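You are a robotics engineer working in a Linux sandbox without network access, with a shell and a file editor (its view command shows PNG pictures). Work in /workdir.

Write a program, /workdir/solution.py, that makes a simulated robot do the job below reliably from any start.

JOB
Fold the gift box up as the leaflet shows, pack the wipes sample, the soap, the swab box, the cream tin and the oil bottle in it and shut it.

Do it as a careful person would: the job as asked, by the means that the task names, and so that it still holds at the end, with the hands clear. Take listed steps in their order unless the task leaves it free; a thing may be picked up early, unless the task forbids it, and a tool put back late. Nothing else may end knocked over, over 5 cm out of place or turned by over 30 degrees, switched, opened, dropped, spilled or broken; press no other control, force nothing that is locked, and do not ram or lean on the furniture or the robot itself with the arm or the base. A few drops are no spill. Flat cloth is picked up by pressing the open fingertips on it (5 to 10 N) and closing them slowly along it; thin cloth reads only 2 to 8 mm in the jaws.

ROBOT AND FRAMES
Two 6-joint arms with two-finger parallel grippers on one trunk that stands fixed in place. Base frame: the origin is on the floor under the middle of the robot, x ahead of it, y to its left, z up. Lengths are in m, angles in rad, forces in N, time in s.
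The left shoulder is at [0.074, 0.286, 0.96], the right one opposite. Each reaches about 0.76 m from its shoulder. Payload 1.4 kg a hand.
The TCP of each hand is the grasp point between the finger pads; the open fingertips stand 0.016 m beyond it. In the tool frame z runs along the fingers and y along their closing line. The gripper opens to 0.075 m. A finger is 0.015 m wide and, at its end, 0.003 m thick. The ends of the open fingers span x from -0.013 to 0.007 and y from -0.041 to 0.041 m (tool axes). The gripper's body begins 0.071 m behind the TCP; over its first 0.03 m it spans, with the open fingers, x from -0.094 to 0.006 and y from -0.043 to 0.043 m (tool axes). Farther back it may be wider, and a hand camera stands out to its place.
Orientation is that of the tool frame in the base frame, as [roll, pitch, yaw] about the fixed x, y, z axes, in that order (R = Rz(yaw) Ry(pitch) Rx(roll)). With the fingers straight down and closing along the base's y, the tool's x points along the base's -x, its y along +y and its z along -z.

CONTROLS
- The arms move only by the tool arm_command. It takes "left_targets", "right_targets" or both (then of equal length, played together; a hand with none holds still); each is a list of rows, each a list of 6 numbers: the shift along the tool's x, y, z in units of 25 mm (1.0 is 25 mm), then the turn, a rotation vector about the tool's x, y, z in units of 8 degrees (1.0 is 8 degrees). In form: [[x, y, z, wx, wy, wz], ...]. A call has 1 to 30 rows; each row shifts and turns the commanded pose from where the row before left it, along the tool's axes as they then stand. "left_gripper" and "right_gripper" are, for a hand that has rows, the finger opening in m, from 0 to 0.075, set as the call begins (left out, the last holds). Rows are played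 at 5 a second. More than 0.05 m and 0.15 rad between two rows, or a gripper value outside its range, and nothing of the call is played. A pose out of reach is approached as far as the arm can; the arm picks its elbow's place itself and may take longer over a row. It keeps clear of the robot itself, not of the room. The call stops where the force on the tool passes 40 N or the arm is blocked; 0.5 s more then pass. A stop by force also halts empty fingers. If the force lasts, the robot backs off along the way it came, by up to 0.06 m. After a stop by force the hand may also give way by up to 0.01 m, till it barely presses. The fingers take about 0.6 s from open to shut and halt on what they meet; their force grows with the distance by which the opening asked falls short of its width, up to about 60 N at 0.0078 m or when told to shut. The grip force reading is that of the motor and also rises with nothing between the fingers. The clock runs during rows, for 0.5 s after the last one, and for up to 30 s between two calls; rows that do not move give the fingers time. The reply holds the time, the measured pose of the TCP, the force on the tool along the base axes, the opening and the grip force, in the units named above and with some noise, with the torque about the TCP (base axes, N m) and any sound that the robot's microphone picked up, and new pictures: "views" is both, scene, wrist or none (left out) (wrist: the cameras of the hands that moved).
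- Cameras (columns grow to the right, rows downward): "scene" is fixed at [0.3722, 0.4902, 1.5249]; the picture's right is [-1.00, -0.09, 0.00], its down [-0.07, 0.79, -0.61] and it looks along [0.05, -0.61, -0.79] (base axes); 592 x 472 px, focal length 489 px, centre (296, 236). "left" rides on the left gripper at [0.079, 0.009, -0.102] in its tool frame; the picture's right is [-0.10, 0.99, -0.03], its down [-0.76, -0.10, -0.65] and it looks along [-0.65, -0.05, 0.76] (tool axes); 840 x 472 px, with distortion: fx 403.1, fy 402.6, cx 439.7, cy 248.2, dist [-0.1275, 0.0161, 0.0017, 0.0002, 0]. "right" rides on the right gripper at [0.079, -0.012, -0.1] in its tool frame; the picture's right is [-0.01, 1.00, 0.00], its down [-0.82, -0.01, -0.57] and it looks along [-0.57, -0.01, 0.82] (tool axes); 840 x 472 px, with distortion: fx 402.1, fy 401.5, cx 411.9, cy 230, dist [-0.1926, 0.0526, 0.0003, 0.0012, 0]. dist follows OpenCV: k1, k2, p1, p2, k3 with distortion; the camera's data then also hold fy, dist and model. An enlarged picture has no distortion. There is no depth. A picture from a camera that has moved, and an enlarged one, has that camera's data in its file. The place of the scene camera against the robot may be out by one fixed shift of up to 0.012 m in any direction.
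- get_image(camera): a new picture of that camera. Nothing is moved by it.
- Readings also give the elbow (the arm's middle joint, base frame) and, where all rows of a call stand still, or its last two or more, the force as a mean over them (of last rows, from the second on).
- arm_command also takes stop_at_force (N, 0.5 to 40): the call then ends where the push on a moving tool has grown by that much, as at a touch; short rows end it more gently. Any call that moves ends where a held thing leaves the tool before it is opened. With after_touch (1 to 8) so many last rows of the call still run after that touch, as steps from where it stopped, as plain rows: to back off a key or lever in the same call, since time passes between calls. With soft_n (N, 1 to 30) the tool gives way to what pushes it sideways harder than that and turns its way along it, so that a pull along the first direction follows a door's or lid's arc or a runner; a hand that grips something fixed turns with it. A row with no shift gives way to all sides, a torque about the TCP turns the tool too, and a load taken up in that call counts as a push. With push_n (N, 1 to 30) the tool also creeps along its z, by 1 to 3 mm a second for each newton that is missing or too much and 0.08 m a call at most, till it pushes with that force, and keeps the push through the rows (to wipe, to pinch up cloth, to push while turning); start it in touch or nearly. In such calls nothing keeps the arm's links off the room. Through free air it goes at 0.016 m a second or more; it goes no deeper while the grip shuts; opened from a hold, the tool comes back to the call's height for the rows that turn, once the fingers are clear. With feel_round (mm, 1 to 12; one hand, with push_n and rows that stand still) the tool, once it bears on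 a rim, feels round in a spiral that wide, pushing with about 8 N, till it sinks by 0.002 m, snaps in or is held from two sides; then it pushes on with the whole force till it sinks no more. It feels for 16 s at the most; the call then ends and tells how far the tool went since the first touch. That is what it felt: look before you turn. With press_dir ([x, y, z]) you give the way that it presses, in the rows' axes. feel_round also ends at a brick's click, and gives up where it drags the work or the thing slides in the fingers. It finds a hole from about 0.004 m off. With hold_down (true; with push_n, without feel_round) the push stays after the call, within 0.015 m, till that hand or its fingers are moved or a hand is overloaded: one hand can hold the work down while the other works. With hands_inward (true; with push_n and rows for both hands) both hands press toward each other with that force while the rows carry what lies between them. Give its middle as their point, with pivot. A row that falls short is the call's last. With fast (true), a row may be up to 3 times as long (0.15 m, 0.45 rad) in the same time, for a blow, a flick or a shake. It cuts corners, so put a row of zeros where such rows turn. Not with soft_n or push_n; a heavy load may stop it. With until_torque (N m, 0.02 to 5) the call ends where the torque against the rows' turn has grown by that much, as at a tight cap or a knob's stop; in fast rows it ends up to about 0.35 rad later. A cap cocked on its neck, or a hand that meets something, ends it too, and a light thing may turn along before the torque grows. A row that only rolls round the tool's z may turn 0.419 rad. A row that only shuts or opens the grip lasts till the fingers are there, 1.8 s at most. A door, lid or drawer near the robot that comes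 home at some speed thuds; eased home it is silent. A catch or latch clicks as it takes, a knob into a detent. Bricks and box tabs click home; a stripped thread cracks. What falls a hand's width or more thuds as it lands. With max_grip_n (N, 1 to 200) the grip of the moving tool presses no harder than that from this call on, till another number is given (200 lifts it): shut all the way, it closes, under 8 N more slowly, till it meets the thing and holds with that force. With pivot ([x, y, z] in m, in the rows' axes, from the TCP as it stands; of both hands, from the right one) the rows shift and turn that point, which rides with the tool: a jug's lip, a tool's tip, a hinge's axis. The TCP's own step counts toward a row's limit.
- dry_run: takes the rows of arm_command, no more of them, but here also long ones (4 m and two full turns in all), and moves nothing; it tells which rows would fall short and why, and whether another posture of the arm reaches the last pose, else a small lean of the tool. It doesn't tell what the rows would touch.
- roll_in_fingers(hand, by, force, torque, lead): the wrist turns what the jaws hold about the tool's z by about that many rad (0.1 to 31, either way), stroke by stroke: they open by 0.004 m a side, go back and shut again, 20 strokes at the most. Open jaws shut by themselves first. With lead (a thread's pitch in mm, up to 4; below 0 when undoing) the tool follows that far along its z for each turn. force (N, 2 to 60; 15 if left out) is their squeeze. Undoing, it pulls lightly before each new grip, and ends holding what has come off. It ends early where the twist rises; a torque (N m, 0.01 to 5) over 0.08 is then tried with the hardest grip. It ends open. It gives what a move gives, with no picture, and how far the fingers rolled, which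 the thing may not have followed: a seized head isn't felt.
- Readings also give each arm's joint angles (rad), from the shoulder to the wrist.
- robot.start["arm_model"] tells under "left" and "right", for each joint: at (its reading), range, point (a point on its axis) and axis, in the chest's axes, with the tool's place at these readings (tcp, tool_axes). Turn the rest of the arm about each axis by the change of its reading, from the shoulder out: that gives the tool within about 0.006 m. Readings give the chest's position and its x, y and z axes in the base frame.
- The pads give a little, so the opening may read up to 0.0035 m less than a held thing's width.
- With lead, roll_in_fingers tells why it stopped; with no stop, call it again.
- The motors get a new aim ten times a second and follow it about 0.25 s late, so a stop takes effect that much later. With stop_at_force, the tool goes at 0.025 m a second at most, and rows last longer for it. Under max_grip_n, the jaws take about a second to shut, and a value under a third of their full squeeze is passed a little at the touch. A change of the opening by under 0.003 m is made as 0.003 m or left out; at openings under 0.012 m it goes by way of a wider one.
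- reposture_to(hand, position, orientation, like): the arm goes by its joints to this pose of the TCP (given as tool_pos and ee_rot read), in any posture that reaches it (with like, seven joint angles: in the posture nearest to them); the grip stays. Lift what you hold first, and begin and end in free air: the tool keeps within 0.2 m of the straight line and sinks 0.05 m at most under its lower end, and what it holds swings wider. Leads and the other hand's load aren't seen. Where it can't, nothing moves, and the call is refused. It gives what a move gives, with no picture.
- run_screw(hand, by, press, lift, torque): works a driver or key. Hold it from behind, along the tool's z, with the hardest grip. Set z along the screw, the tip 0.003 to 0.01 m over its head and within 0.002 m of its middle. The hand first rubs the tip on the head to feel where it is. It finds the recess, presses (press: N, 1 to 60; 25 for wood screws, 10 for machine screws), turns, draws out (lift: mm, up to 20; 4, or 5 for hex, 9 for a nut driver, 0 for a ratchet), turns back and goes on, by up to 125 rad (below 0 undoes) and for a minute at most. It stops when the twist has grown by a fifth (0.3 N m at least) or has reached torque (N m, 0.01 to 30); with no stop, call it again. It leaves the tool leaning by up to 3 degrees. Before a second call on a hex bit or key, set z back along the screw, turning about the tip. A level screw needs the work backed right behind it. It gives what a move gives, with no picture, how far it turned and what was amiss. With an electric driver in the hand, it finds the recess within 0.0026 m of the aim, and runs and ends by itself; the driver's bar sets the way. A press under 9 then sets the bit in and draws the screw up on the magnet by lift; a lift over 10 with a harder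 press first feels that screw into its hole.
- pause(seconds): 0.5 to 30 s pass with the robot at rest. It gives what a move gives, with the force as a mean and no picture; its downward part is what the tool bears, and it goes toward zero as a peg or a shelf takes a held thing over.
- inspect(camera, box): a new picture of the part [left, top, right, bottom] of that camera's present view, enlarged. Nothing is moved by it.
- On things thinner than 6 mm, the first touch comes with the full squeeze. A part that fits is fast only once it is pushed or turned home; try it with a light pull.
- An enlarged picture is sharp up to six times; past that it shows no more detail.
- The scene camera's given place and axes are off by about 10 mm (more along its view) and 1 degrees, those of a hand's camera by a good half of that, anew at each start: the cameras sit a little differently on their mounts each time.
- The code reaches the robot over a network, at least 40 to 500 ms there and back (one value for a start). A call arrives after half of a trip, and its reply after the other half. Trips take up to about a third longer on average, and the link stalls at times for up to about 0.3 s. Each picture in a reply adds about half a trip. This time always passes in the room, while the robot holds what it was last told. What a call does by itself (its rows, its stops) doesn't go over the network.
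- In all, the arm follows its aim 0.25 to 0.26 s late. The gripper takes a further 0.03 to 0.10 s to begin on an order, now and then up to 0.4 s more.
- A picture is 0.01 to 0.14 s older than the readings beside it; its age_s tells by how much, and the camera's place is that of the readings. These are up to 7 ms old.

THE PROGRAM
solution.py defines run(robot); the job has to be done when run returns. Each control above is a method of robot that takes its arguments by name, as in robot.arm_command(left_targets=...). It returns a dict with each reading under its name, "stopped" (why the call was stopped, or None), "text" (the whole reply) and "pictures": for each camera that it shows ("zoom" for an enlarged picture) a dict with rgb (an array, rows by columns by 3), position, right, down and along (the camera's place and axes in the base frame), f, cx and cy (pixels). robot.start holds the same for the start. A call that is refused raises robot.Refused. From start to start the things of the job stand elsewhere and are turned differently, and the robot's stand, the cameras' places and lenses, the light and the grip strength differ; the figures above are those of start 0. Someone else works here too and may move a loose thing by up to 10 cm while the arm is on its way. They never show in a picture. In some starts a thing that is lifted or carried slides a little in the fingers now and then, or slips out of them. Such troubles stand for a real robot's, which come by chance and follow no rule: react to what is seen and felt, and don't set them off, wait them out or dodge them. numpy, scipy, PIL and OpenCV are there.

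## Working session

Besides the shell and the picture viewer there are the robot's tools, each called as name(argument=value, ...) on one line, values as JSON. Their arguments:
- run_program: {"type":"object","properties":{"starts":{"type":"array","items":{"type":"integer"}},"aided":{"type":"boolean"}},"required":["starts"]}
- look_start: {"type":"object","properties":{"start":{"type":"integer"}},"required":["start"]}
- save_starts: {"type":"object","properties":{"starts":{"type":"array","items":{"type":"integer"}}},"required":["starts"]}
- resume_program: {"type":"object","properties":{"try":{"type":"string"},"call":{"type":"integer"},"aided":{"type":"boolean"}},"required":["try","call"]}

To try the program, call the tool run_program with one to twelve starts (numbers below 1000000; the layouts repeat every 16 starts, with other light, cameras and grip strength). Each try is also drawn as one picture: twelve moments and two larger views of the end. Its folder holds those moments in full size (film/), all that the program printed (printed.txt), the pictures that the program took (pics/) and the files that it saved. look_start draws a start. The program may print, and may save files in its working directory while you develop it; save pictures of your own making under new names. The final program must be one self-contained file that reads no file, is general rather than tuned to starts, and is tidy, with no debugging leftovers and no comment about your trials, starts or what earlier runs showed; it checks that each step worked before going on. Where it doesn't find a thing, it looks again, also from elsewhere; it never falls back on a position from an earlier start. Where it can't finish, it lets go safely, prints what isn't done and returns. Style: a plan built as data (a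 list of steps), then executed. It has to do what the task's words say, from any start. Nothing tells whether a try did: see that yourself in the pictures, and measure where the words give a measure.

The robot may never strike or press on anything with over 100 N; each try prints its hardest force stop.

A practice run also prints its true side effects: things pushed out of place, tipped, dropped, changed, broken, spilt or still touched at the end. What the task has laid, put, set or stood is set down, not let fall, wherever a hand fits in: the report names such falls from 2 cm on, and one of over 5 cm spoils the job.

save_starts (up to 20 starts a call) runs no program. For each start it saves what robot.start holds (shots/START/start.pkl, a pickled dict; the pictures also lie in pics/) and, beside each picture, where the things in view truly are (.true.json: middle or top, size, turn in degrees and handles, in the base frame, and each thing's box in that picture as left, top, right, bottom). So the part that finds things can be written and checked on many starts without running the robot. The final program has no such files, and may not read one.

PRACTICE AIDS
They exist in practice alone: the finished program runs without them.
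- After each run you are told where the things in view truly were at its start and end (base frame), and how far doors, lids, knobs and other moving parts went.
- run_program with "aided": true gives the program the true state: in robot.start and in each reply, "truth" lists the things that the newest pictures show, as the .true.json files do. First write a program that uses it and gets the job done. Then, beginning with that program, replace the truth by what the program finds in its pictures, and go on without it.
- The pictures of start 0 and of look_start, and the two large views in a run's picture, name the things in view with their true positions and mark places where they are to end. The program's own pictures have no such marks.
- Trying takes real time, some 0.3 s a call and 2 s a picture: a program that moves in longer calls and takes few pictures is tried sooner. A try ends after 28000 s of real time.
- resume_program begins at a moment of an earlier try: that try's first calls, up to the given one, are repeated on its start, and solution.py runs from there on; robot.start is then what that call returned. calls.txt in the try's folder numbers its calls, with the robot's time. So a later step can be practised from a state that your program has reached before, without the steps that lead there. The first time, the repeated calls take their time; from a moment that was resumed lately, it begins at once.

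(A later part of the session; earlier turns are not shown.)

```bash
cd /workdir && wc -l src/*.py && cat src/gg_watch.py
```

```text
   120 src/a_geom.py
   197 src/b_arm.py
   123 src/c_box.py
   167 src/d_view.py
   202 src/e_room.py
   197 src/ef_track.py
    70 src/eg_gifts.py
   399 src/f_ops.py
   178 src/g_job.py
   215 src/gg_watch.py
   325 src/h_plan.py
   154 src/i_steps.py
  2347 total
# ---------------------------------------------------------------- looking

class Watcher(Worker):
    """Finds out where things are."""

    def __init__(self, robot):
        super().__init__(robot)
        self.lenses = {hand: View(robot.start['pictures'][hand], hand, self.driver.read(hand)) for hand in HANDS}
        self.views, self.sightings = [], []

    def picture(self, hand):
        reply = self.driver.robot.get_image(camera=hand)
        read = read_pose(reply, hand) if hand + '_tool_pos' in reply else self.driver.read(hand)
        other_arm = arm_balls(OTHER[hand], self.driver.joints(OTHER[hand]))
        return self.corrected(View(reply['pictures'][hand], hand, read, self.driver.opening(hand), other_arm))

    def corrected(self, view):
        view.pose = self.arms[view.hand].true_camera(view.read, view.given)
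        return view

    def lookouts(self, hand, middle, heights, count):
        """Poses round a spot that the hand is free to take, and the joint angles for them."""
        low, high = [-400, -400, heights[0], -180, 0, -180], [400, 400, heights[1], 180, 50, 180]
        x, y, z, way, lean, roll = self.chance.uniform(low, high, (count, 6)).T
        poses = at(middle[0] + x, middle[1] + y, self.table + z) @ rz(way) @ ry(lean) @ rz(roll)
        joints = self.arms[hand].joints(poses)
        free = joint_room(joints) > 4
        room = partial(self.room_for, hand, other_joints=self.driver.joints(OTHER[hand]), relief=self.relief())
        free[free] = in_batches(room, joints[free]) > 30
        return poses[free], joints[free]

    def take_watch(self, hand, points, eyes=()):
        """Moves a hand to where its camera sees the points well, from another side than the eyes; gives the camera's place."""
        middle, lens = points.mean(0), self.lenses[hand]
        poses, joints = self.lookouts(hand, middle, (130, 330), 16000)
        if not len(poses):
            raise Mishap('there is no place to look from')
        cameras = (poses @ inv(lens.read) @ lens.given)[:, :3, 3]
        rays = (cameras - middle) / norm(cameras - middle)[:, None]
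        merit = (2 * in_sight(lens, poses, points).mean(1) - norm(cameras - middle) / 600 + np.minimum(rays[:, 2], .88)
                 - np.abs(joints - self.driver.joints(hand)).max(1) / 700)
        for eye in eyes:
            merit -= rays @ (eye - middle) / norm(eye - middle)
        if len(eyes) % 2:
            merit -= 2 * shadowed(eyes[-1], points, arm_balls(hand, joints)).mean(1)
        other_arm = arm_balls(OTHER[hand], self.driver.joints(OTHER[hand]))
        best = max(np.argsort(-merit)[:60], key=lambda i: merit[i] - 2 * np.mean(
            behind_trunk(cameras[i], points) | shadowed(cameras[i], points, other_arm) & len(eyes) % 2))
        self.travel(hand, joints[best])
        return cameras[best]

    def look_round(self, hand, middle):
        """A view of the table round this spot."""
        self.take_watch(hand, np.c_[grid_round(np.array(middle), 150, 60).reshape(-1, 2), np.full(36, self.table)])
        return self.picture(hand)

    def spot_blank(self):
        """Finds the blank by the scene camera or else by looking round, and makes sure of it by a hand camera."""
        self.place, self.fixed = None, np.where(MAP_XY[..., 0] < 480, 150, TALLEST).astype(np.float32)
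        self.park()
        views = [View(reply['pictures']['scene']) for reply in (self.driver.robot.start, self.driver.robot.get_image(camera='scene'))]
        for hand, y in product(HANDS, (None, 250, None, 100, 400)):
            guess, _ = find_blank(views, self.table)
            self.park(OTHER[hand])
            view = self.look_round(hand, (370, y) if y else carry(self.on_table(guess), [[0, 50, 0]])[0, :2])
            views.append(view)
            for veer, place in product((0, -20, 20, -40, 40), (guess, find_blank([view], self.table)[0])):
                found = camera_on_blank(view, inv(self.on_table(place) @ at(y=50) @ rz(veer) @ at(y=-50)) @ view.pose, 90)
                if found:
                    self.place = place_of(view.pose @ inv(found[0]))
                    return
        raise Mishap('the flat box is not to be seen')

    def blank_cells(self):
        return stamp(empty_map(), carry(self.box, np.pad(BLANK, ((0, 0), (0, 1)))), 1)

    def sight_blank(self, hand, count, heights, share):
        """Takes pictures of the blank from postures that differ as much as they can."""
        self.park(OTHER[hand])
        poses, joints = self.lookouts(hand, carry(self.box, [[0, 50, 0]])[0], heights, 50000)
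        shown = in_sight(self.lenses[hand], poses, carry(self.box, along_edges(BLANK, 30, 4)[0])).mean(1)
        merit = np.minimum(shown, share) - norm(poses[:, :2, 3] - self.place[:2]) / 3000
        joints = joints[np.argsort(-merit)[:max(20, len(poses) // 9)]]
        taken = [joints_for(hand, view.read) for view, _, _ in self.sightings if view.hand == hand]
        chosen = []
        for _ in range(min(count, len(joints))):
            apart = norm((joints[:, None] - np.array(taken + chosen or [joints.mean(0)])) * [1, 1, 1, 1.5, 2, .7]).min(1)
            chosen.append(joints[apart.argmax() if taken or chosen else apart.argmin()])
        while chosen:
            self.travel(hand, chosen.pop(np.abs(np.array(chosen) - self.driver.joints(hand)).max(1).argmin()))
            self.note_blank(self.picture(hand))

    def note_blank(self, view):
        self.views.append(view)
        found = camera_on_blank(view, inv(self.box) @ view.pose)
        if found:
            self.sightings.append((view, *found))
            self.place, self.table = calibrate(self.arms, self.sightings, self.place, self.table)

    def tinted(self, view):
        """The view with its tints, freed of the camera's cast by the colour of the table."""
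        points = np.c_[MAP_XY[self.support > 15], np.full((self.support > 15).sum(), self.table)][::7]
        image = tints(view)
        bare = sample(image, view.project(points))[~self.hidden(view, points)]
        return view, image - np.nan_to_num(np.nanmedian(np.r_[bare, [TABLE_TINT]], 0)) + TABLE_TINT

    def map_table(self):
        self.support, _ = map_room(list(map(self.corrected, self.views)), self.table, self.blank_cells(), [])
        images = list(map(self.tinted, self.views))
        self.gifts, self.fixed = {}, empty_map()
        for name in sorted(GIFTS, key=lambda name: GIFTS[name].tint is None):
            others = [] if GIFTS[name].tint else list(self.gifts.values())
            self.seek(name, images, *((np.mean(others, 0), 330) if others else (self.place, 700)))
        self.support, self.fixed = map_room(self.views, self.table, self.blank_cells(), list(map(self.gift_points, self.gifts)))

    def survey(self):
        """Finds the blank, the gifts and all else on the table, and gauges the arms and cameras by the blank."""
        self.spot_blank()
        self.fixed[self.blank_cells() > 0] = 0
        self.views, self.sightings = [], []
        for hand, outward in zip(HANDS, (1, -1)):
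            self.sight_blank(hand, 5, (120, 300), .65)
            for x, y in ((330, 260), (480, 330), (370, 420)):
                self.views.append(self.look_round(hand, (x, carry(self.box, [[0, 50, 0]])[0, 1] + outward * y)))
        if min(sum(view.hand == hand for view, _, _ in self.sightings) for hand in HANDS) < 2:
            raise Mishap('the flat box has not been seen well enough')
        self.map_table()
        for hand in reversed(HANDS):
            self.sight_blank(hand, 5, (45, 130), .45)
        self.map_table()

    def hidden(self, view, points):
        return behind_robot(view, points) | behind_panels(view.pose[:3, 3], points, placed_panels(self.box, self.angles))

    def seek(self, name, images, middle, reach, least=.3):
        """Notes the place of a gift if the images show it near this spot, and tells whether they do."""
        taken = np.maximum(self.fixed, self.gift_heights(self.gifts.keys() - {name})) > 0
        spot = partial(spot_gift, GIFTS[name], images, self.table, hidden=self.hidden, taken=shrunk(taken, 5) | (self.support < -30))
        rough, _ = spot(grid_round(middle, reach, CELL), range(0, 360, 20))
        place, match = spot(grid_round(rough, 66, 1.5), range(-180, 180, 3))
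        if match > least:
            self.gifts[name] = place
        return match > least

    def confirm(self, name, hand):
        """Checks by the camera of the hand above a gift that it lies there; a shallow view tells little of its distance."""
        former, view = self.gifts[name], self.picture(hand)
        seen = self.seek(name, [self.tinted(view)], former, 60, .17)
        x, y, z = np.r_[former[:2], self.table] - view.pose[:3, 3]
        sight, doubt = rz(atan2(y, x))[:3, :3], np.hypot([2 - 4 * np.hypot(x, y) / z, 2, 3], 5)
        shift = (self.gifts[name] - former) @ sight
        shift[2] = 0 if GIFTS[name].round else wrap(2 * shift[2]) / 2
        if not seen or norm(shift / doubt) > 3.5:
            self.search(name, self.gifts.pop(name))
            raise Mishap(f'the {name} is not where it was')
        self.gifts[name] = former + sight @ (shift * (5 / doubt) ** 2)

    def search(self, name, first):
        """Looks for a lost gift all over the table, beginning at this place."""
        spots = sorted(product((300, 480), range(-350, 500, 200)), key=lambda spot: norm(spot - first[:2]))
        for middle in [first[:2], first[:2], self.place[:2], *spots]:
            hand = 'left' if middle[1] > 0 else 'right'
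            self.park(OTHER[hand])
            images = [self.tinted(self.look_round(hand, middle))]
            if self.seek(name, images, np.array(middle), 250, .4):
                self.take_watch(hand, self.gift_points(name))
                self.seek(name, images + [self.tinted(self.picture(hand))], self.gifts[name], 60)
                return
        raise Mishap(f'the {name} is not to be found')

    def box_fit(self, views, place, scatter=35):
        likely = [np.r_[place, [angles[name] for name in FLAT]] for angles in ({**self.angles, **self.expected}, self.angles)]
        return BoxFit(views, self.table, likely, self.chance, scatter)

    def track(self, views):
        """Notes where the views show the box. Gives its angles, how well it agrees with the views, and whether that is beyond doubt."""
        found = self.box_fit(views, self.place).best()
        if found[0] < .45:
            found = max(found, self.box_fit(views, self.box_fit(views, self.place, 100).roughly()).best(), key=lambda fit: fit[0])
        agreement, state, sure = found
        if agreement > 0:
            self.move_box(state[:3])
        return dict(zip(FLAT, state[3:])), agreement, sure

    def confirm_box(self, hand):
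        """Checks by the camera of the hand above the box that it lies there, and corrects its place for that hand."""
        fit = self.box_fit([self.picture(hand)], self.place)
        fit.spreads[:3] = 4, 4, .7
        states = np.array([fit.polished(state)[0] for state in (fit.slid(fit.likely[0]), fit.likely[0])])
        state = states[fit.rating(states).argmax()]
        if norm((state[:3] - self.place) * [1, 1, 2]) > 14:
            raise Mishap('the box has been moved')
        if fit.agreement(state) > .5:
            self.move_box(state[:3])

    def look(self):
        """Finds anew where the box lies, how it is folded and where the gifts near it are."""
        angles = {**self.angles, **self.expected}
        points = np.r_[self.chance.choice(box_points(angles), 35), self.chance.choice(box_points(angles, self.expected or PANELS), 25)]
        views, eyes = [], []
        for turn in range(4):
            for hand in sorted(HANDS, key=lambda hand: self.driver.read(hand)[2, 3]):
                eyes.append(self.take_watch(hand, carry(self.box, points), eyes))
            views = views[-2:] + [self.picture(hand) for hand in HANDS]
            angles, agreement, sure = self.track(views)
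            if agreement > .45 and (sure or turn):
                break
        if agreement < .1:
            raise Lost('the box does not lie on the table as it should')
        self.angles, self.expected = angles, {}
        images = list(map(self.tinted, views))
        for name in self.loose_gifts():
            former = self.gifts[name]
            if self.seek(name, images, former, 150, .42) and norm((self.gifts[name] - former)[:2]) < 15:
                self.gifts[name] = former
```

```bash
cd /workdir && cat src/h_plan.py src/i_steps.py
```

```text
# ---------------------------------------------------------------- finding a way

@dataclass
class Ways:
    """The ways to do a knack: moves from `work` and, if there are any, one of the `holds` by the other hand.

    The knack moves the panel `moved` with all that hangs on it. The panels in `rests` need the table under them;
    the others that hang on `lifts` need room above.
    """
    work: list
    holds: list = ()
    moved: str = None
    rests: tuple = ()
    lifts: str = None
    turns: str = 'whh'

    def woven(self, work, hold):
        """The moves of both hands in one list; the first `turns` go to the work, the hold or both."""
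        work, hold = iter(work), iter(hold)
        first = [replace(next(work), together=next(hold)) if who == 'b' else next(work if who == 'w' else hold) for who in self.turns]
        return [*first, *work, *hold]


def variants(knack, *choices):
    """The knack with each mix of the choices; the last choice changes most slowly."""
    return [knack(*choice[::-1]) for choice in product(*choices[::-1])]


def sampled(moves):
    """Keys that stand for the moves, and the hand's hull at each."""
    keys, hulls, opening = [], [], 75
    for move in filter(lambda move: not move.unless, moves):
        opening = np.mean(move.holds) if move.holds else opening if move.opening is None else move.opening
        for key in move.keys:
            hull = carry(key.pose, hand_points(opening))
            if not keys or key is move.keys[-1] and np.any(key.force) or norm(hull - hulls[-1]).max() > (
                    12 if key is move.keys[-1] else 50):
                keys.append(key)
                hulls.append(hull)
    return keys, np.array(hulls)


def hull_of(moves):
    return sampled(moves)[1].reshape(-1, 3)


HAND_BLOCKS = np.array([[[0, -44, 150], [43, 50, 63]], [[0, 55, 124], [18, 46, 17]], [[0, -32, 74], [30, 38, 13]]])


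def clears_box(moves, points):
    """Whether the body of the hand stays off the table and off these points of the box."""
    keys, hulls = sampled(moves)
    local = carry(inv(np.array([key.pose for key in keys])), points)
    touched = (np.abs(local[:, :, None] - HAND_BLOCKS[:, 0]) < HAND_BLOCKS[:, 1] + 5).all(-1).any()
    return not touched and hulls[:, hand_points(0)[:, 2] > 60, 2].min() > 8


def clears_walls(moves):
    """Whether the fingers stay within the walls of the box."""
    points = hull_of(moves)
    return (np.abs(points[points[:, 2] < 54, :2] - [0, 3]) < [116, 61]).all()


def cheapest_ways(usable, turning, toll):
    """Costs of sliding the box from the first place of a grid to each, and the node before each on the way.

    `usable` tells for each grip at which places it works, and `turning` whether it can turn the box;
    the nodes of an added last layer are the box let go.
    """
    nodes = np.arange(usable.size + toll.size).reshape(-1, *toll.shape)
    gripped, free = nodes[:-1][usable], np.broadcast_to(nodes[-1], usable.shape)[usable]
    links = [(free, gripped, np.where(turning, 300., 500.)[gripped // toll.size]), (gripped, free, np.ones(len(free)))]
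    for step in product((-1, 0, 1), repeat=3):
        both = usable & np.roll(usable, step, (1, 2, 3)) & (turning | (step[2] == 0))[:, None, None, None]
        links.append((np.roll(nodes[:-1], step, (1, 2, 3))[both], nodes[:-1][both],
                      np.broadcast_to(toll, both.shape)[both] + 20 * norm(step)))
    starts, ends, costs = (np.concatenate(column) for column in zip(*links))
    graph = csr_matrix((costs, (starts, ends)), (nodes.size, nodes.size))
    totals, before = dijkstra(graph, indices=usable.size, return_predecessors=True)
    return totals[usable.size:], before


class Planner(Watcher):
    """Picks the way to do a knack, and first shifts the box or the gifts where there is no room for any."""

    def __init__(self, robot):
        super().__init__(robot)
        self.pinned, self.least_leeway, self.cramped = set(), 0, False

    def fixed_relief(self):
        return Relief(self.table, np.maximum(self.fixed, self.gift_heights(self.pinned & self.gifts.keys())))

    def margins(self, moves, frames, relief):
        """For the moves made in each of the frames: the leeway, roughly in degrees, and the arm's balls."""
        hand, (keys, hulls) = moves[0].hand, sampled(moves)
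        joints = self.arms[hand].joints(frames[:, None] @ np.array([key.pose for key in keys]))
        pressed = np.reshape([key.pose[:3, 3] for key in keys if key.force[2] < -5], (-1, 3))
        footing = self.support[cells_of(carry(frames, pressed))].min(1, initial=999)
        margin, balls = np.minimum(joint_room(joints).min(1), footing / 3) - 3, np.zeros(joints.shape[:2] + (len(BALL_RADII), 3))
        live = margin > 0
        if live.any():
            turns = np.swapaxes(frames[live, :3, :3], 1, 2)
            aims = strained(hand, joints[live], [key.force for key in keys] @ turns, [key.moment for key in keys] @ turns)
            balls[live] = arm_balls(hand, joints[live])
            margin[live] = np.min([
                margin[live], joint_room(aims).min(1), trunk_room(balls[live]).min(1) / 2 - 5,
                trunk_room(arm_balls(hand, aims)).min(1) / 2 - 5,
                relief.gap(carry(frames[live], hulls.reshape(-1, 3))).min(1) / 2 - 2,
                relief.gap(balls[live][:, :, OF_FOREARM]).min((1, 2)) / 2 - 25], 0)
        return margin, balls

    def berth(self, frames, points):
        """How far the points, in each of the frames, stay from the small things that are no part of the job."""
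        return distance_to((self.fixed > 0) & (distance_to(self.fixed > 160) > 70))[cells_of(carry(frames, points))].min(1)

    def best_ways(self, ways, frames, relief):
        """For each frame, the greatest leeway, and the first moves that have it or have enough."""
        still = box_points(self.angles, [name for name in PANELS if not hangs_on(name, ways.moved)])
        holds = [(hold, *self.margins(hold, frames, relief)) for hold in ways.holds if clears_box(hold, still)]
        found = [(np.full(len(frames), -1.), None)]
        for moves in filter(lambda moves: clears_box(moves, still), ways.work):
            margin, balls = self.margins(moves, frames, relief)
            if not ways.holds:
                found.append((margin, moves))
            for hold, its_margin, its_balls in holds:
                both = np.minimum(margin, its_margin)
                live = both > 0
                if hold[0].hand != moves[0].hand and live.any():
                    for key in range(its_balls.shape[1]):
                        both[live] = np.minimum(both[live], arms_apart(balls[live], its_balls[live, key:key + 1]).min(1))
                        live = both > 0
                    found.append((both, ways.woven(moves, hold)))
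        margins = np.array([margin for margin, _ in found])
        feet = [(0, 0), PANELS[ways.moved or 'floor'].hinge, *(corner * .7 for name in ways.rests for corner in PANELS[name].outline)]
        footing = self.support[cells_of(carry(frames, np.pad(feet, ((0, 0), (0, 1)))))].min(1)
        lifted = [name for name in PANELS if hangs_on(name, ways.lifts) and not any(hangs_on(name, rest) for rest in ways.rests)]
        headroom = carry(frames, box_points(self.angles, lifted))[..., 0].min(1) - 190 if lifted else footing
        berth = self.berth(frames, box_points(self.angles)[::2]) + (15 if self.cramped else -36)
        leeway = np.min([margins.max(0), footing / 2, headroom / 2, berth / 3], 0)
        return leeway, [found[i][1] for i in np.minimum(margins, 7).argmax(0)]

    def drag_needed(self, ways):
        """How far the flat blank would have to be dragged for one of the ways."""
        spots = grid_round(self.place, 240, 30).reshape(-1, 2)
        leeway, _ = self.best_ways(ways, self.on_table(np.c_[spots, np.full(len(spots), self.place[2])]), self.fixed_relief())
        return norm(spots - self.place[:2])[leeway > 2].min(initial=600)

    def grips(self):
        """Knacks that take hold of the box and slide it along a way."""
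        walls = [name for name in ('left side', 'right side') if self.angles[name] > 52]
        if min(self.angles['front wall'] - 15, self.angles['inner wall']) > 65:
            walls.append('front wall')
        grips = [partial(slide_box, self.angles, *choice) for choice in product(walls, HANDS, SPINS, (0, -20, 20))]
        spots = () if len(walls) > 2 else (-30, 50, 150) if self.angles['front wall'] < 10 else (50, 150)
        return grips + [partial(drag_blank, *choice) for choice in product(HANDS, spots, ALL_SPINS)]

    def slide_for(self, leeway, relief):
        """Moves that slide the box to or toward a place where there is leeway, and its poses on the way."""
        steps = [np.fft.fftfreq(count, 1 / count) * step for count, step in ((27, 20), (41, 20), (36, 10))]
        places = self.place + np.stack(np.meshgrid(*steps, indexing='ij'), -1)
        free = (np.abs(places[..., :2] - [370, 140]) < [170, 310]).all(-1) | (norm(places - self.place) < 30)
        frames, points = self.on_table(places), box_points(self.angles)
        few, to_gifts = points[::4], distance_to(self.gift_heights(self.loose_gifts()) > 0)

        def room_at(some):
            placed, footing = carry(some, few), self.support[cells_of(carry(some, [points.mean(0), [0, 0, 0]]))]
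            return np.min([relief.gap(placed).min(1) - 15, np.where(placed[..., 2] > 792, placed[..., 0] - 195, 99).min(1), footing.min(1) - 50], 0)

        room, toll = in_batches(room_at, frames[free]), np.zeros(free.shape)
        toll[free] = 120 * in_batches(lambda some: to_gifts[cells_of(carry(some, few))].min(1) < 15, frames[free]) - 5 * np.minimum(room, 0)
        free[free] = room >= min(0, room[0] - 3)
        grips = [grip for grip in self.grips() if clears_box(grip([at()]), points)]
        usable = np.zeros((len(grips), *free.shape), bool)
        for i, grip in enumerate(grips):
            usable[i][free] = in_batches(lambda some: self.margins(grip([at()]), some, relief)[0], frames[free]) > 2
        costs, before = cheapest_ways(usable, np.array([grip.func is slide_box for grip in grips]), toll)
        frames, order = frames.reshape(-1, 4, 4), np.argsort(costs)[1:np.isfinite(costs).sum()]
        node, best = None, np.inf
        for first in range(0, len(order), 250):
            some = order[first:first + 250]
            if costs[some[0]] > best:
                break
            margin = leeway(frames[some])
            rating = np.where(margin > 1.5, costs[some] + 50 * np.maximum(7 - margin, 0), np.inf)
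            if rating.min() < best:
                node, best = usable.size + some[rating.argmin()], rating.min()
        if node is None:
            raise NoRoom('there is no room for it')
        path = [node]
        while before[path[0]] != usable.size:
            path.insert(0, before[path[0]])
        leg = np.array(path[:np.argmax(np.array(path) >= usable.size)])
        way = frames[leg % free.size]
        return grips[leg[0] // free.size](list(inv(self.box) @ way)), way

    def grasps(self, name, relief=None):
        """The hand, spin, tilt and step of each way to take a gift, the best first."""
        gift, relief, frame = GIFTS[name], relief or self.relief(but=name), self.on_table(self.gifts[name])
        grasps = product(HANDS, range(0, 360, 30 if gift.round else 180), range(-44, 45, 11), [0] if gift.round else (0, -15, 15))
        rated = [(self.margins(take(gift, *grasp), frame[None], relief)[0][0], grasp) for grasp in grasps]
        return [grasp for margin, grasp in sorted(rated, key=lambda way: np.abs(way[1][2:]).sum() / 4 - min(way[0], 8)) if margin > 0]

    def gifts_near(self, points):
        return [name for name in self.loose_gifts()
                if name not in self.pinned and GIFTS[name].gap(carry(inv(self.on_table(self.gifts[name])), points)).min() < 9]

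    def carry_gift(self, name, grasp, moves, frame, place):
        """Takes a gift after a last look at it, and sets it down at its new place by these moves."""
        gift, hand = GIFTS[name], grasp[0]
        self.perform(take(gift, *grasp)[:1], self.on_table(self.gifts[name]))
        self.confirm(name, hand)
        source = self.gifts[name]
        try:
            self.perform(take(gift, *grasp)[1:], self.on_table(source))
            self.perform(moves, frame)
        except Mishap:
            if abs(self.driver.opening(hand) - gift.size[1] + 3) < 7:
                self.perform(put(gift, *grasp), self.on_table(source))
            raise
        self.gifts[name] = place

    def put_aside(self, name, keep_off, outward=1):
        """Moves a gift away from these points; one that cannot be moved counts as fixed for the rest of the step."""
        gift, relief = GIFTS[name], self.relief(but=name)
        places = self.chance.uniform([200, -600, -180], [620, 600, 180], (12000, 3))
        places = places[((self.support > 45) & (distance_to(marked(keep_off)) > 60) & (distance_to(self.fixed > 0) > 50))[cells_of(places)]]
        frames = self.on_table(places)
        clear = relief.gap(carry(frames, np.r_[along_edges(gift.outline, 20, 1)[0], [[0, 0, 0]]])).min(1)
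        merit = outward * norm(places[:, :2] - [370, 120]) - .5 * norm(places[:, :2] - self.gifts[name][:2]) + 4 * np.minimum(clear, 30)
        merit += 3 * np.minimum(self.berth(frames, gift.points), 80)
        for grasp in self.grasps(name):
            good = (self.margins(put(gift, *grasp[:3]), frames, relief)[0] > 5) & (clear > 12)
            if good.any():
                place = places[good][merit[good].argmax()]
                return self.carry_gift(name, grasp, put(gift, *grasp[:3]), self.on_table(place), place)
        self.pinned.add(name)

    def make_room(self, moves, way):
        """Puts aside the gifts that these moves or the box on its way would meet, and tells whether there were any."""
        swept = np.r_[carry(self.box, hull_of(moves)), carry(way, box_points(self.angles)).reshape(-1, 3)]
        near = self.gifts_near(swept)
        for name in sorted(near, key=lambda name: -len(self.grasps(name))):
            self.put_aside(name, swept[swept[:, 2] < self.table + 60])
        return bool(near)

    def shift_box(self, leeway, relief):
        moves, way = self.slide_for(leeway, relief)
        pinned = len(self.pinned)
        self.make_room(moves, way)
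        if len(self.pinned) == pinned:
            self.work_on_box(moves)
            self.move_box(place_of(way[-1]))

    def prepare(self, make_ways):
        """The moves of a way that works, once all has been shifted for it."""
        for _ in range(15):
            ways, relief = make_ways(self.angles), self.fixed_relief()
            (margin,), (moves,) = self.best_ways(ways, self.box[None], relief)
            if margin <= self.least_leeway:
                self.shift_box(lambda frames: self.best_ways(ways, frames, relief)[0] - self.least_leeway, relief)
            elif not self.make_room(moves, self.box):
                return moves
            self.look()
        raise Mishap('the box does not come to a good place')

    def uncover(self, name):
        """The ways to take a gift, once the box or the other gifts no longer keep the hands from it."""
        for _ in range(4):
            grasps, relief = self.grasps(name), self.fixed_relief()
            if grasps:
                return grasps
            for grasp in self.grasps(name, relief)[:1]:
                hull = carry(self.on_table(self.gifts[name]), hull_of(take(GIFTS[name], *grasp)))
                near = set(self.gifts_near(hull)) - {name}
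                for other in near:
                    self.put_aside(other, hull)
                if not near:
                    gaps = distance_to(marked(hull))
                    self.shift_box(lambda frames: gaps[cells_of(carry(frames, box_points(self.angles)))].min(1) / 2 - 12, relief)
                    self.look()
        raise Mishap(f'the {name} cannot be got at')

    def work_on_box(self, moves, leaves=()):
        """Makes the moves, unless a look on arrival shows that the box has been moved."""
        self.make_way(moves, self.box)
        self.do(moves[0], self.box)
        self.confirm_box(moves[0].hand)
        try:
            for move in moves[1:]:
                self.do(move, self.box)
        finally:
            self.expected = dict(leaves)

    def pack(self, name):
        x, y, yaw = GIFTS[name].slot
        slot = at(x, y, 2 * HALF_BOARD) @ rz(yaw)
        pairs = []

        def ways(_):
            firsts = {(grasp[0], grasp[2]): grasp for grasp in reversed(self.uncover(name))}
            pairs[:] = [(grasp, put(GIFTS[name], hand, spin, tilt, frame=slot)) for (hand, tilt), grasp in firsts.items() for spin in SPINS]
            return Ways([moves for _, moves in pairs if clears_walls(moves)])

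        if name not in self.gifts:
            self.search(name, self.place)
        if self.in_box(name):
            return
        try:
            moves = self.prepare(ways)
        except NoRoom:
            self.put_aside(name, carry(self.box, box_points(self.angles)), outward=-1)
            moves = self.prepare(ways)
        self.carry_gift(name, next(grasp for grasp, its in pairs if its is moves), moves, self.box, place_of(self.box @ slot))

    def attempt(self, step):
        self.pinned, self.driver.clicks = set(), 0
        try:
            step.do(self)
            self.least_leeway, self.cramped = 0, False
        except Mishap as mishap:
            print(f'  trouble: {mishap}')
            self.least_leeway = 4 * isinstance(mishap, OutOfReach)
            self.cramped |= isinstance(mishap, NoRoom)
            self.let_go()
        self.persist(self.look)
# ---------------------------------------------------------------- the plan

@dataclass
class Fold:
    """A step that folds. It `leaves` panels at about these angles, and has worked once they have those it `needs`."""
    part: str
    what: str
    ways: callable
    leaves: dict
    needs: dict

    def done(self, job):
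        return all(max(map(job.angles.get, np.atleast_1d(names))) >= angle for names, angle in self.needs.items())

    def do(self, job):
        job.work_on_box(job.prepare(self.ways), self.leaves)


@dataclass
class Pack:
    part: str
    what: str = 'pack it'

    def done(self, job):
        return job.in_box(self.part)

    def do(self, job):
        job.pack(self.part)


TILTS, WIDE_TILTS, VEERS = (0, -15, 15), (0, -15, 15, -30, 30), (0, -30, 30)


def ways(knack, *choices, **terms):
    """Gives, for the panels' angles, the ways to do a knack with each mix of the choices."""
    return lambda angles: Ways(variants(partial(knack, angles), *choices), **terms)


def floor_holds(y, heading, lean):
    stances = variants(leaning, (heading - 40, heading, heading + 40), [lean], ALL_SPINS)
    return variants(hold_down, HANDS, [(0, y, 2 * HALF_BOARD)], stances)


def side_steps(side):
    wall, ears = side + ' side', (side + ' front ear', side + ' back ear')

    def levers(angles):
        return ways(lever_side, [max(ears, key=angles.get)], HANDS, SPINS, (0, -12, 12, -24, 24), moved=wall)(angles)

    return [
        Fold(wall, 'bend an ear up', ways(nip_ear, ears, HANDS, SPINS, moved=wall, rests=ears), dict.fromkeys(ears, 10), {ears: 11}),
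        Fold(wall, 'lever it up by that ear', levers, {wall: 30}, {wall: 18}),
        Fold(wall, 'stand it up', ways(partial(clamp_over, goal=112, moment=220, press=3, wait=8),
                                       [wall], HANDS, SPINS, (15, 35), WIDE_TILTS, moved=wall), {wall: 62}, {wall: 52})]


def crease_step(wall):
    return Fold(wall + "'s crease", 'press it home', ways(partial(clamp_over, goal=133, moment=220, press=3, wait=22),
                                                          [wall], HANDS, SPINS, (0, 15, 35), WIDE_TILTS, moved=wall), {wall: 80}, {wall: 73})


def ear_step(ear):
    return Fold(ear, 'turn it in', ways(twist_ear, [ear], HANDS, SPINS, moved=ear), {ear: 93}, {ear: 82})


def front_steps():
    wall, top, inner, ears = 'front wall', 'wall top', 'inner wall', ('left front ear', 'right front ear')
    holds = floor_holds(24, 90, 38)
    locked = dict.fromkeys((wall, top, inner, 'left side', 'right side', *ears), 89)
    return [
        Fold(wall, 'start its fold', ways(tip_box, ears, HANDS, SPINS, [48], rests=(wall, top, inner), lifts='floor'), {wall: 24}, {wall: 14}),
        Fold(wall, 'push it up', ways(partial(push_up, goal=86, reach=78, moment=250, wait=8),
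                                      [wall], HANDS, ALL_SPINS, VEERS, holds=holds, moved=wall, lifts=wall), {wall: 44}, {wall: 34}),
        Fold(wall, 'bend its top over', ways(partial(clamp_over, goal=132, moment=370, press=13, wait=10, depth=1, squeeze=36, exactly=True),
                                             [top], HANDS, SPINS, [30], TILTS, moved=wall, lifts=wall), {wall: 38, top: 55}, {top: 36}),
        Fold(wall, 'tuck the inner wall in', ways(tuck_front, HANDS, SPINS, (90, 270), TILTS, holds=holds, moved=wall, lifts=wall),
             locked, {wall: 80, top: 60, inner: 65})]


def lid_step(part):
    return Fold(part, 'start the fold of the back wall, which lifts the lid off the table',
                ways(tip_box, ('left back ear', 'right back ear'), HANDS, SPINS, [45], rests=('lid',), lifts='floor'),
                {'back wall': 18}, {'back wall': 10})


def wing_steps(wing):
    return [
        lid_step(wing),
        Fold(wing, 'start its fold', ways(partial(clamp_over, goal=108, moment=220, press=1, wait=3),
                                          [wing], HANDS, SPINS, [40], WIDE_TILTS, moved='back wall'), {wing: 58}, {wing: 40}),
        Fold(wing, 'crease it', ways(partial(sweep_over, goal=165, wait=18),
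                                     [wing], HANDS, SPINS, TILTS, moved='back wall', rests=('lid',), lifts='floor'), {wing: 98}, {wing: 88})]


def closings(angles):
    holds = variants(partial(tuck_flap, angles), HANDS, WIDE_TILTS)
    return ways(shut_lid, HANDS, SPINS, TILTS, holds=holds, moved='back wall', lifts='floor', turns='whhwhhbhbb')(angles)


def order_of_sides(job):
    """The handier side comes first, unless the other one points away from the robot: a flat blank cannot be turned."""
    left, right = (job.drag_needed(side_steps(side)[0].ways(FLAT)) for side in HANDS)
    return HANDS if left + 700 * cos(job.place[2]) ** 3 < right else HANDS[::-1]


def make_plan(far, near):
    """The steps in the leaflet's order. Those for one part follow each other, and each makes the earlier ones needless."""
    back = 'back wall'
    return [
        *side_steps(far), *side_steps(near),
        *(crease_step(side + ' side') for side in (near, far)),
        *(ear_step(f'{side} {end} ear') for side in (far, near) for end in ('back', 'front')),
        *front_steps(),
        lid_step('flap'),
        Fold('flap', 'fold it in', ways(partial(clamp_over, goal=128, moment=340, press=3.5, wait=5),
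                                        ['flap'], HANDS, SPINS, [35], TILTS, moved=back), {'flap': 63}, {'flap': 52}),
        *wing_steps(near + ' wing'), *wing_steps(far + ' wing'),
        Fold(back, 'push it up', ways(partial(push_up, goal=98, reach=135, moment=330, wait=15),
                                      [back], HANDS, ALL_SPINS, VEERS, holds=floor_holds(-10, -90, 30), moved=back, lifts=back), {back: 47}, {back: 36}),
        *map(Pack, GIFTS),
        Fold('lid', 'shut it with the wings and the flap inside', closings, {back: 88, 'lid': 95, 'flap': 86},
             {back: 82, 'lid': 85, 'flap': 45, 'left wing': 65, 'right wing': 65})]


def pending(job, steps):
    """The step of one part that is next, or None once the last has worked."""
    return next(iter(steps[max((i + 1 for i, step in enumerate(steps) if step.done(job)), default=0):]), None)


def execute(job, plan):
    """Works through the plan, looking after each step whether it has worked, and strikes out the parts that are done."""
    while plan:
        steps = list(takewhile(lambda step: step.part == plan[0].part, plan))
        for _ in range(4 + 2 * len(steps)):
            step = pending(job, steps)
            if step:
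                print(f'{step.part}: {step.what}')
                job.attempt(step)
        if pending(job, steps):
            raise Lost('the step does not work')
        del plan[:len(steps)]


def run(robot):
    job, plan = Planner(robot), make_plan(*HANDS)
    try:
        job.persist(job.survey)
        plan = make_plan(*order_of_sides(job))
        execute(job, plan)
        print('The box is folded, packed and shut.')
    except Lost as reason:
        print(f'Giving up, as {reason}. Not done: {", ".join(dict.fromkeys(step.part for step in plan))}.')
    with suppress(Lost):
        job.persist(job.park)
```

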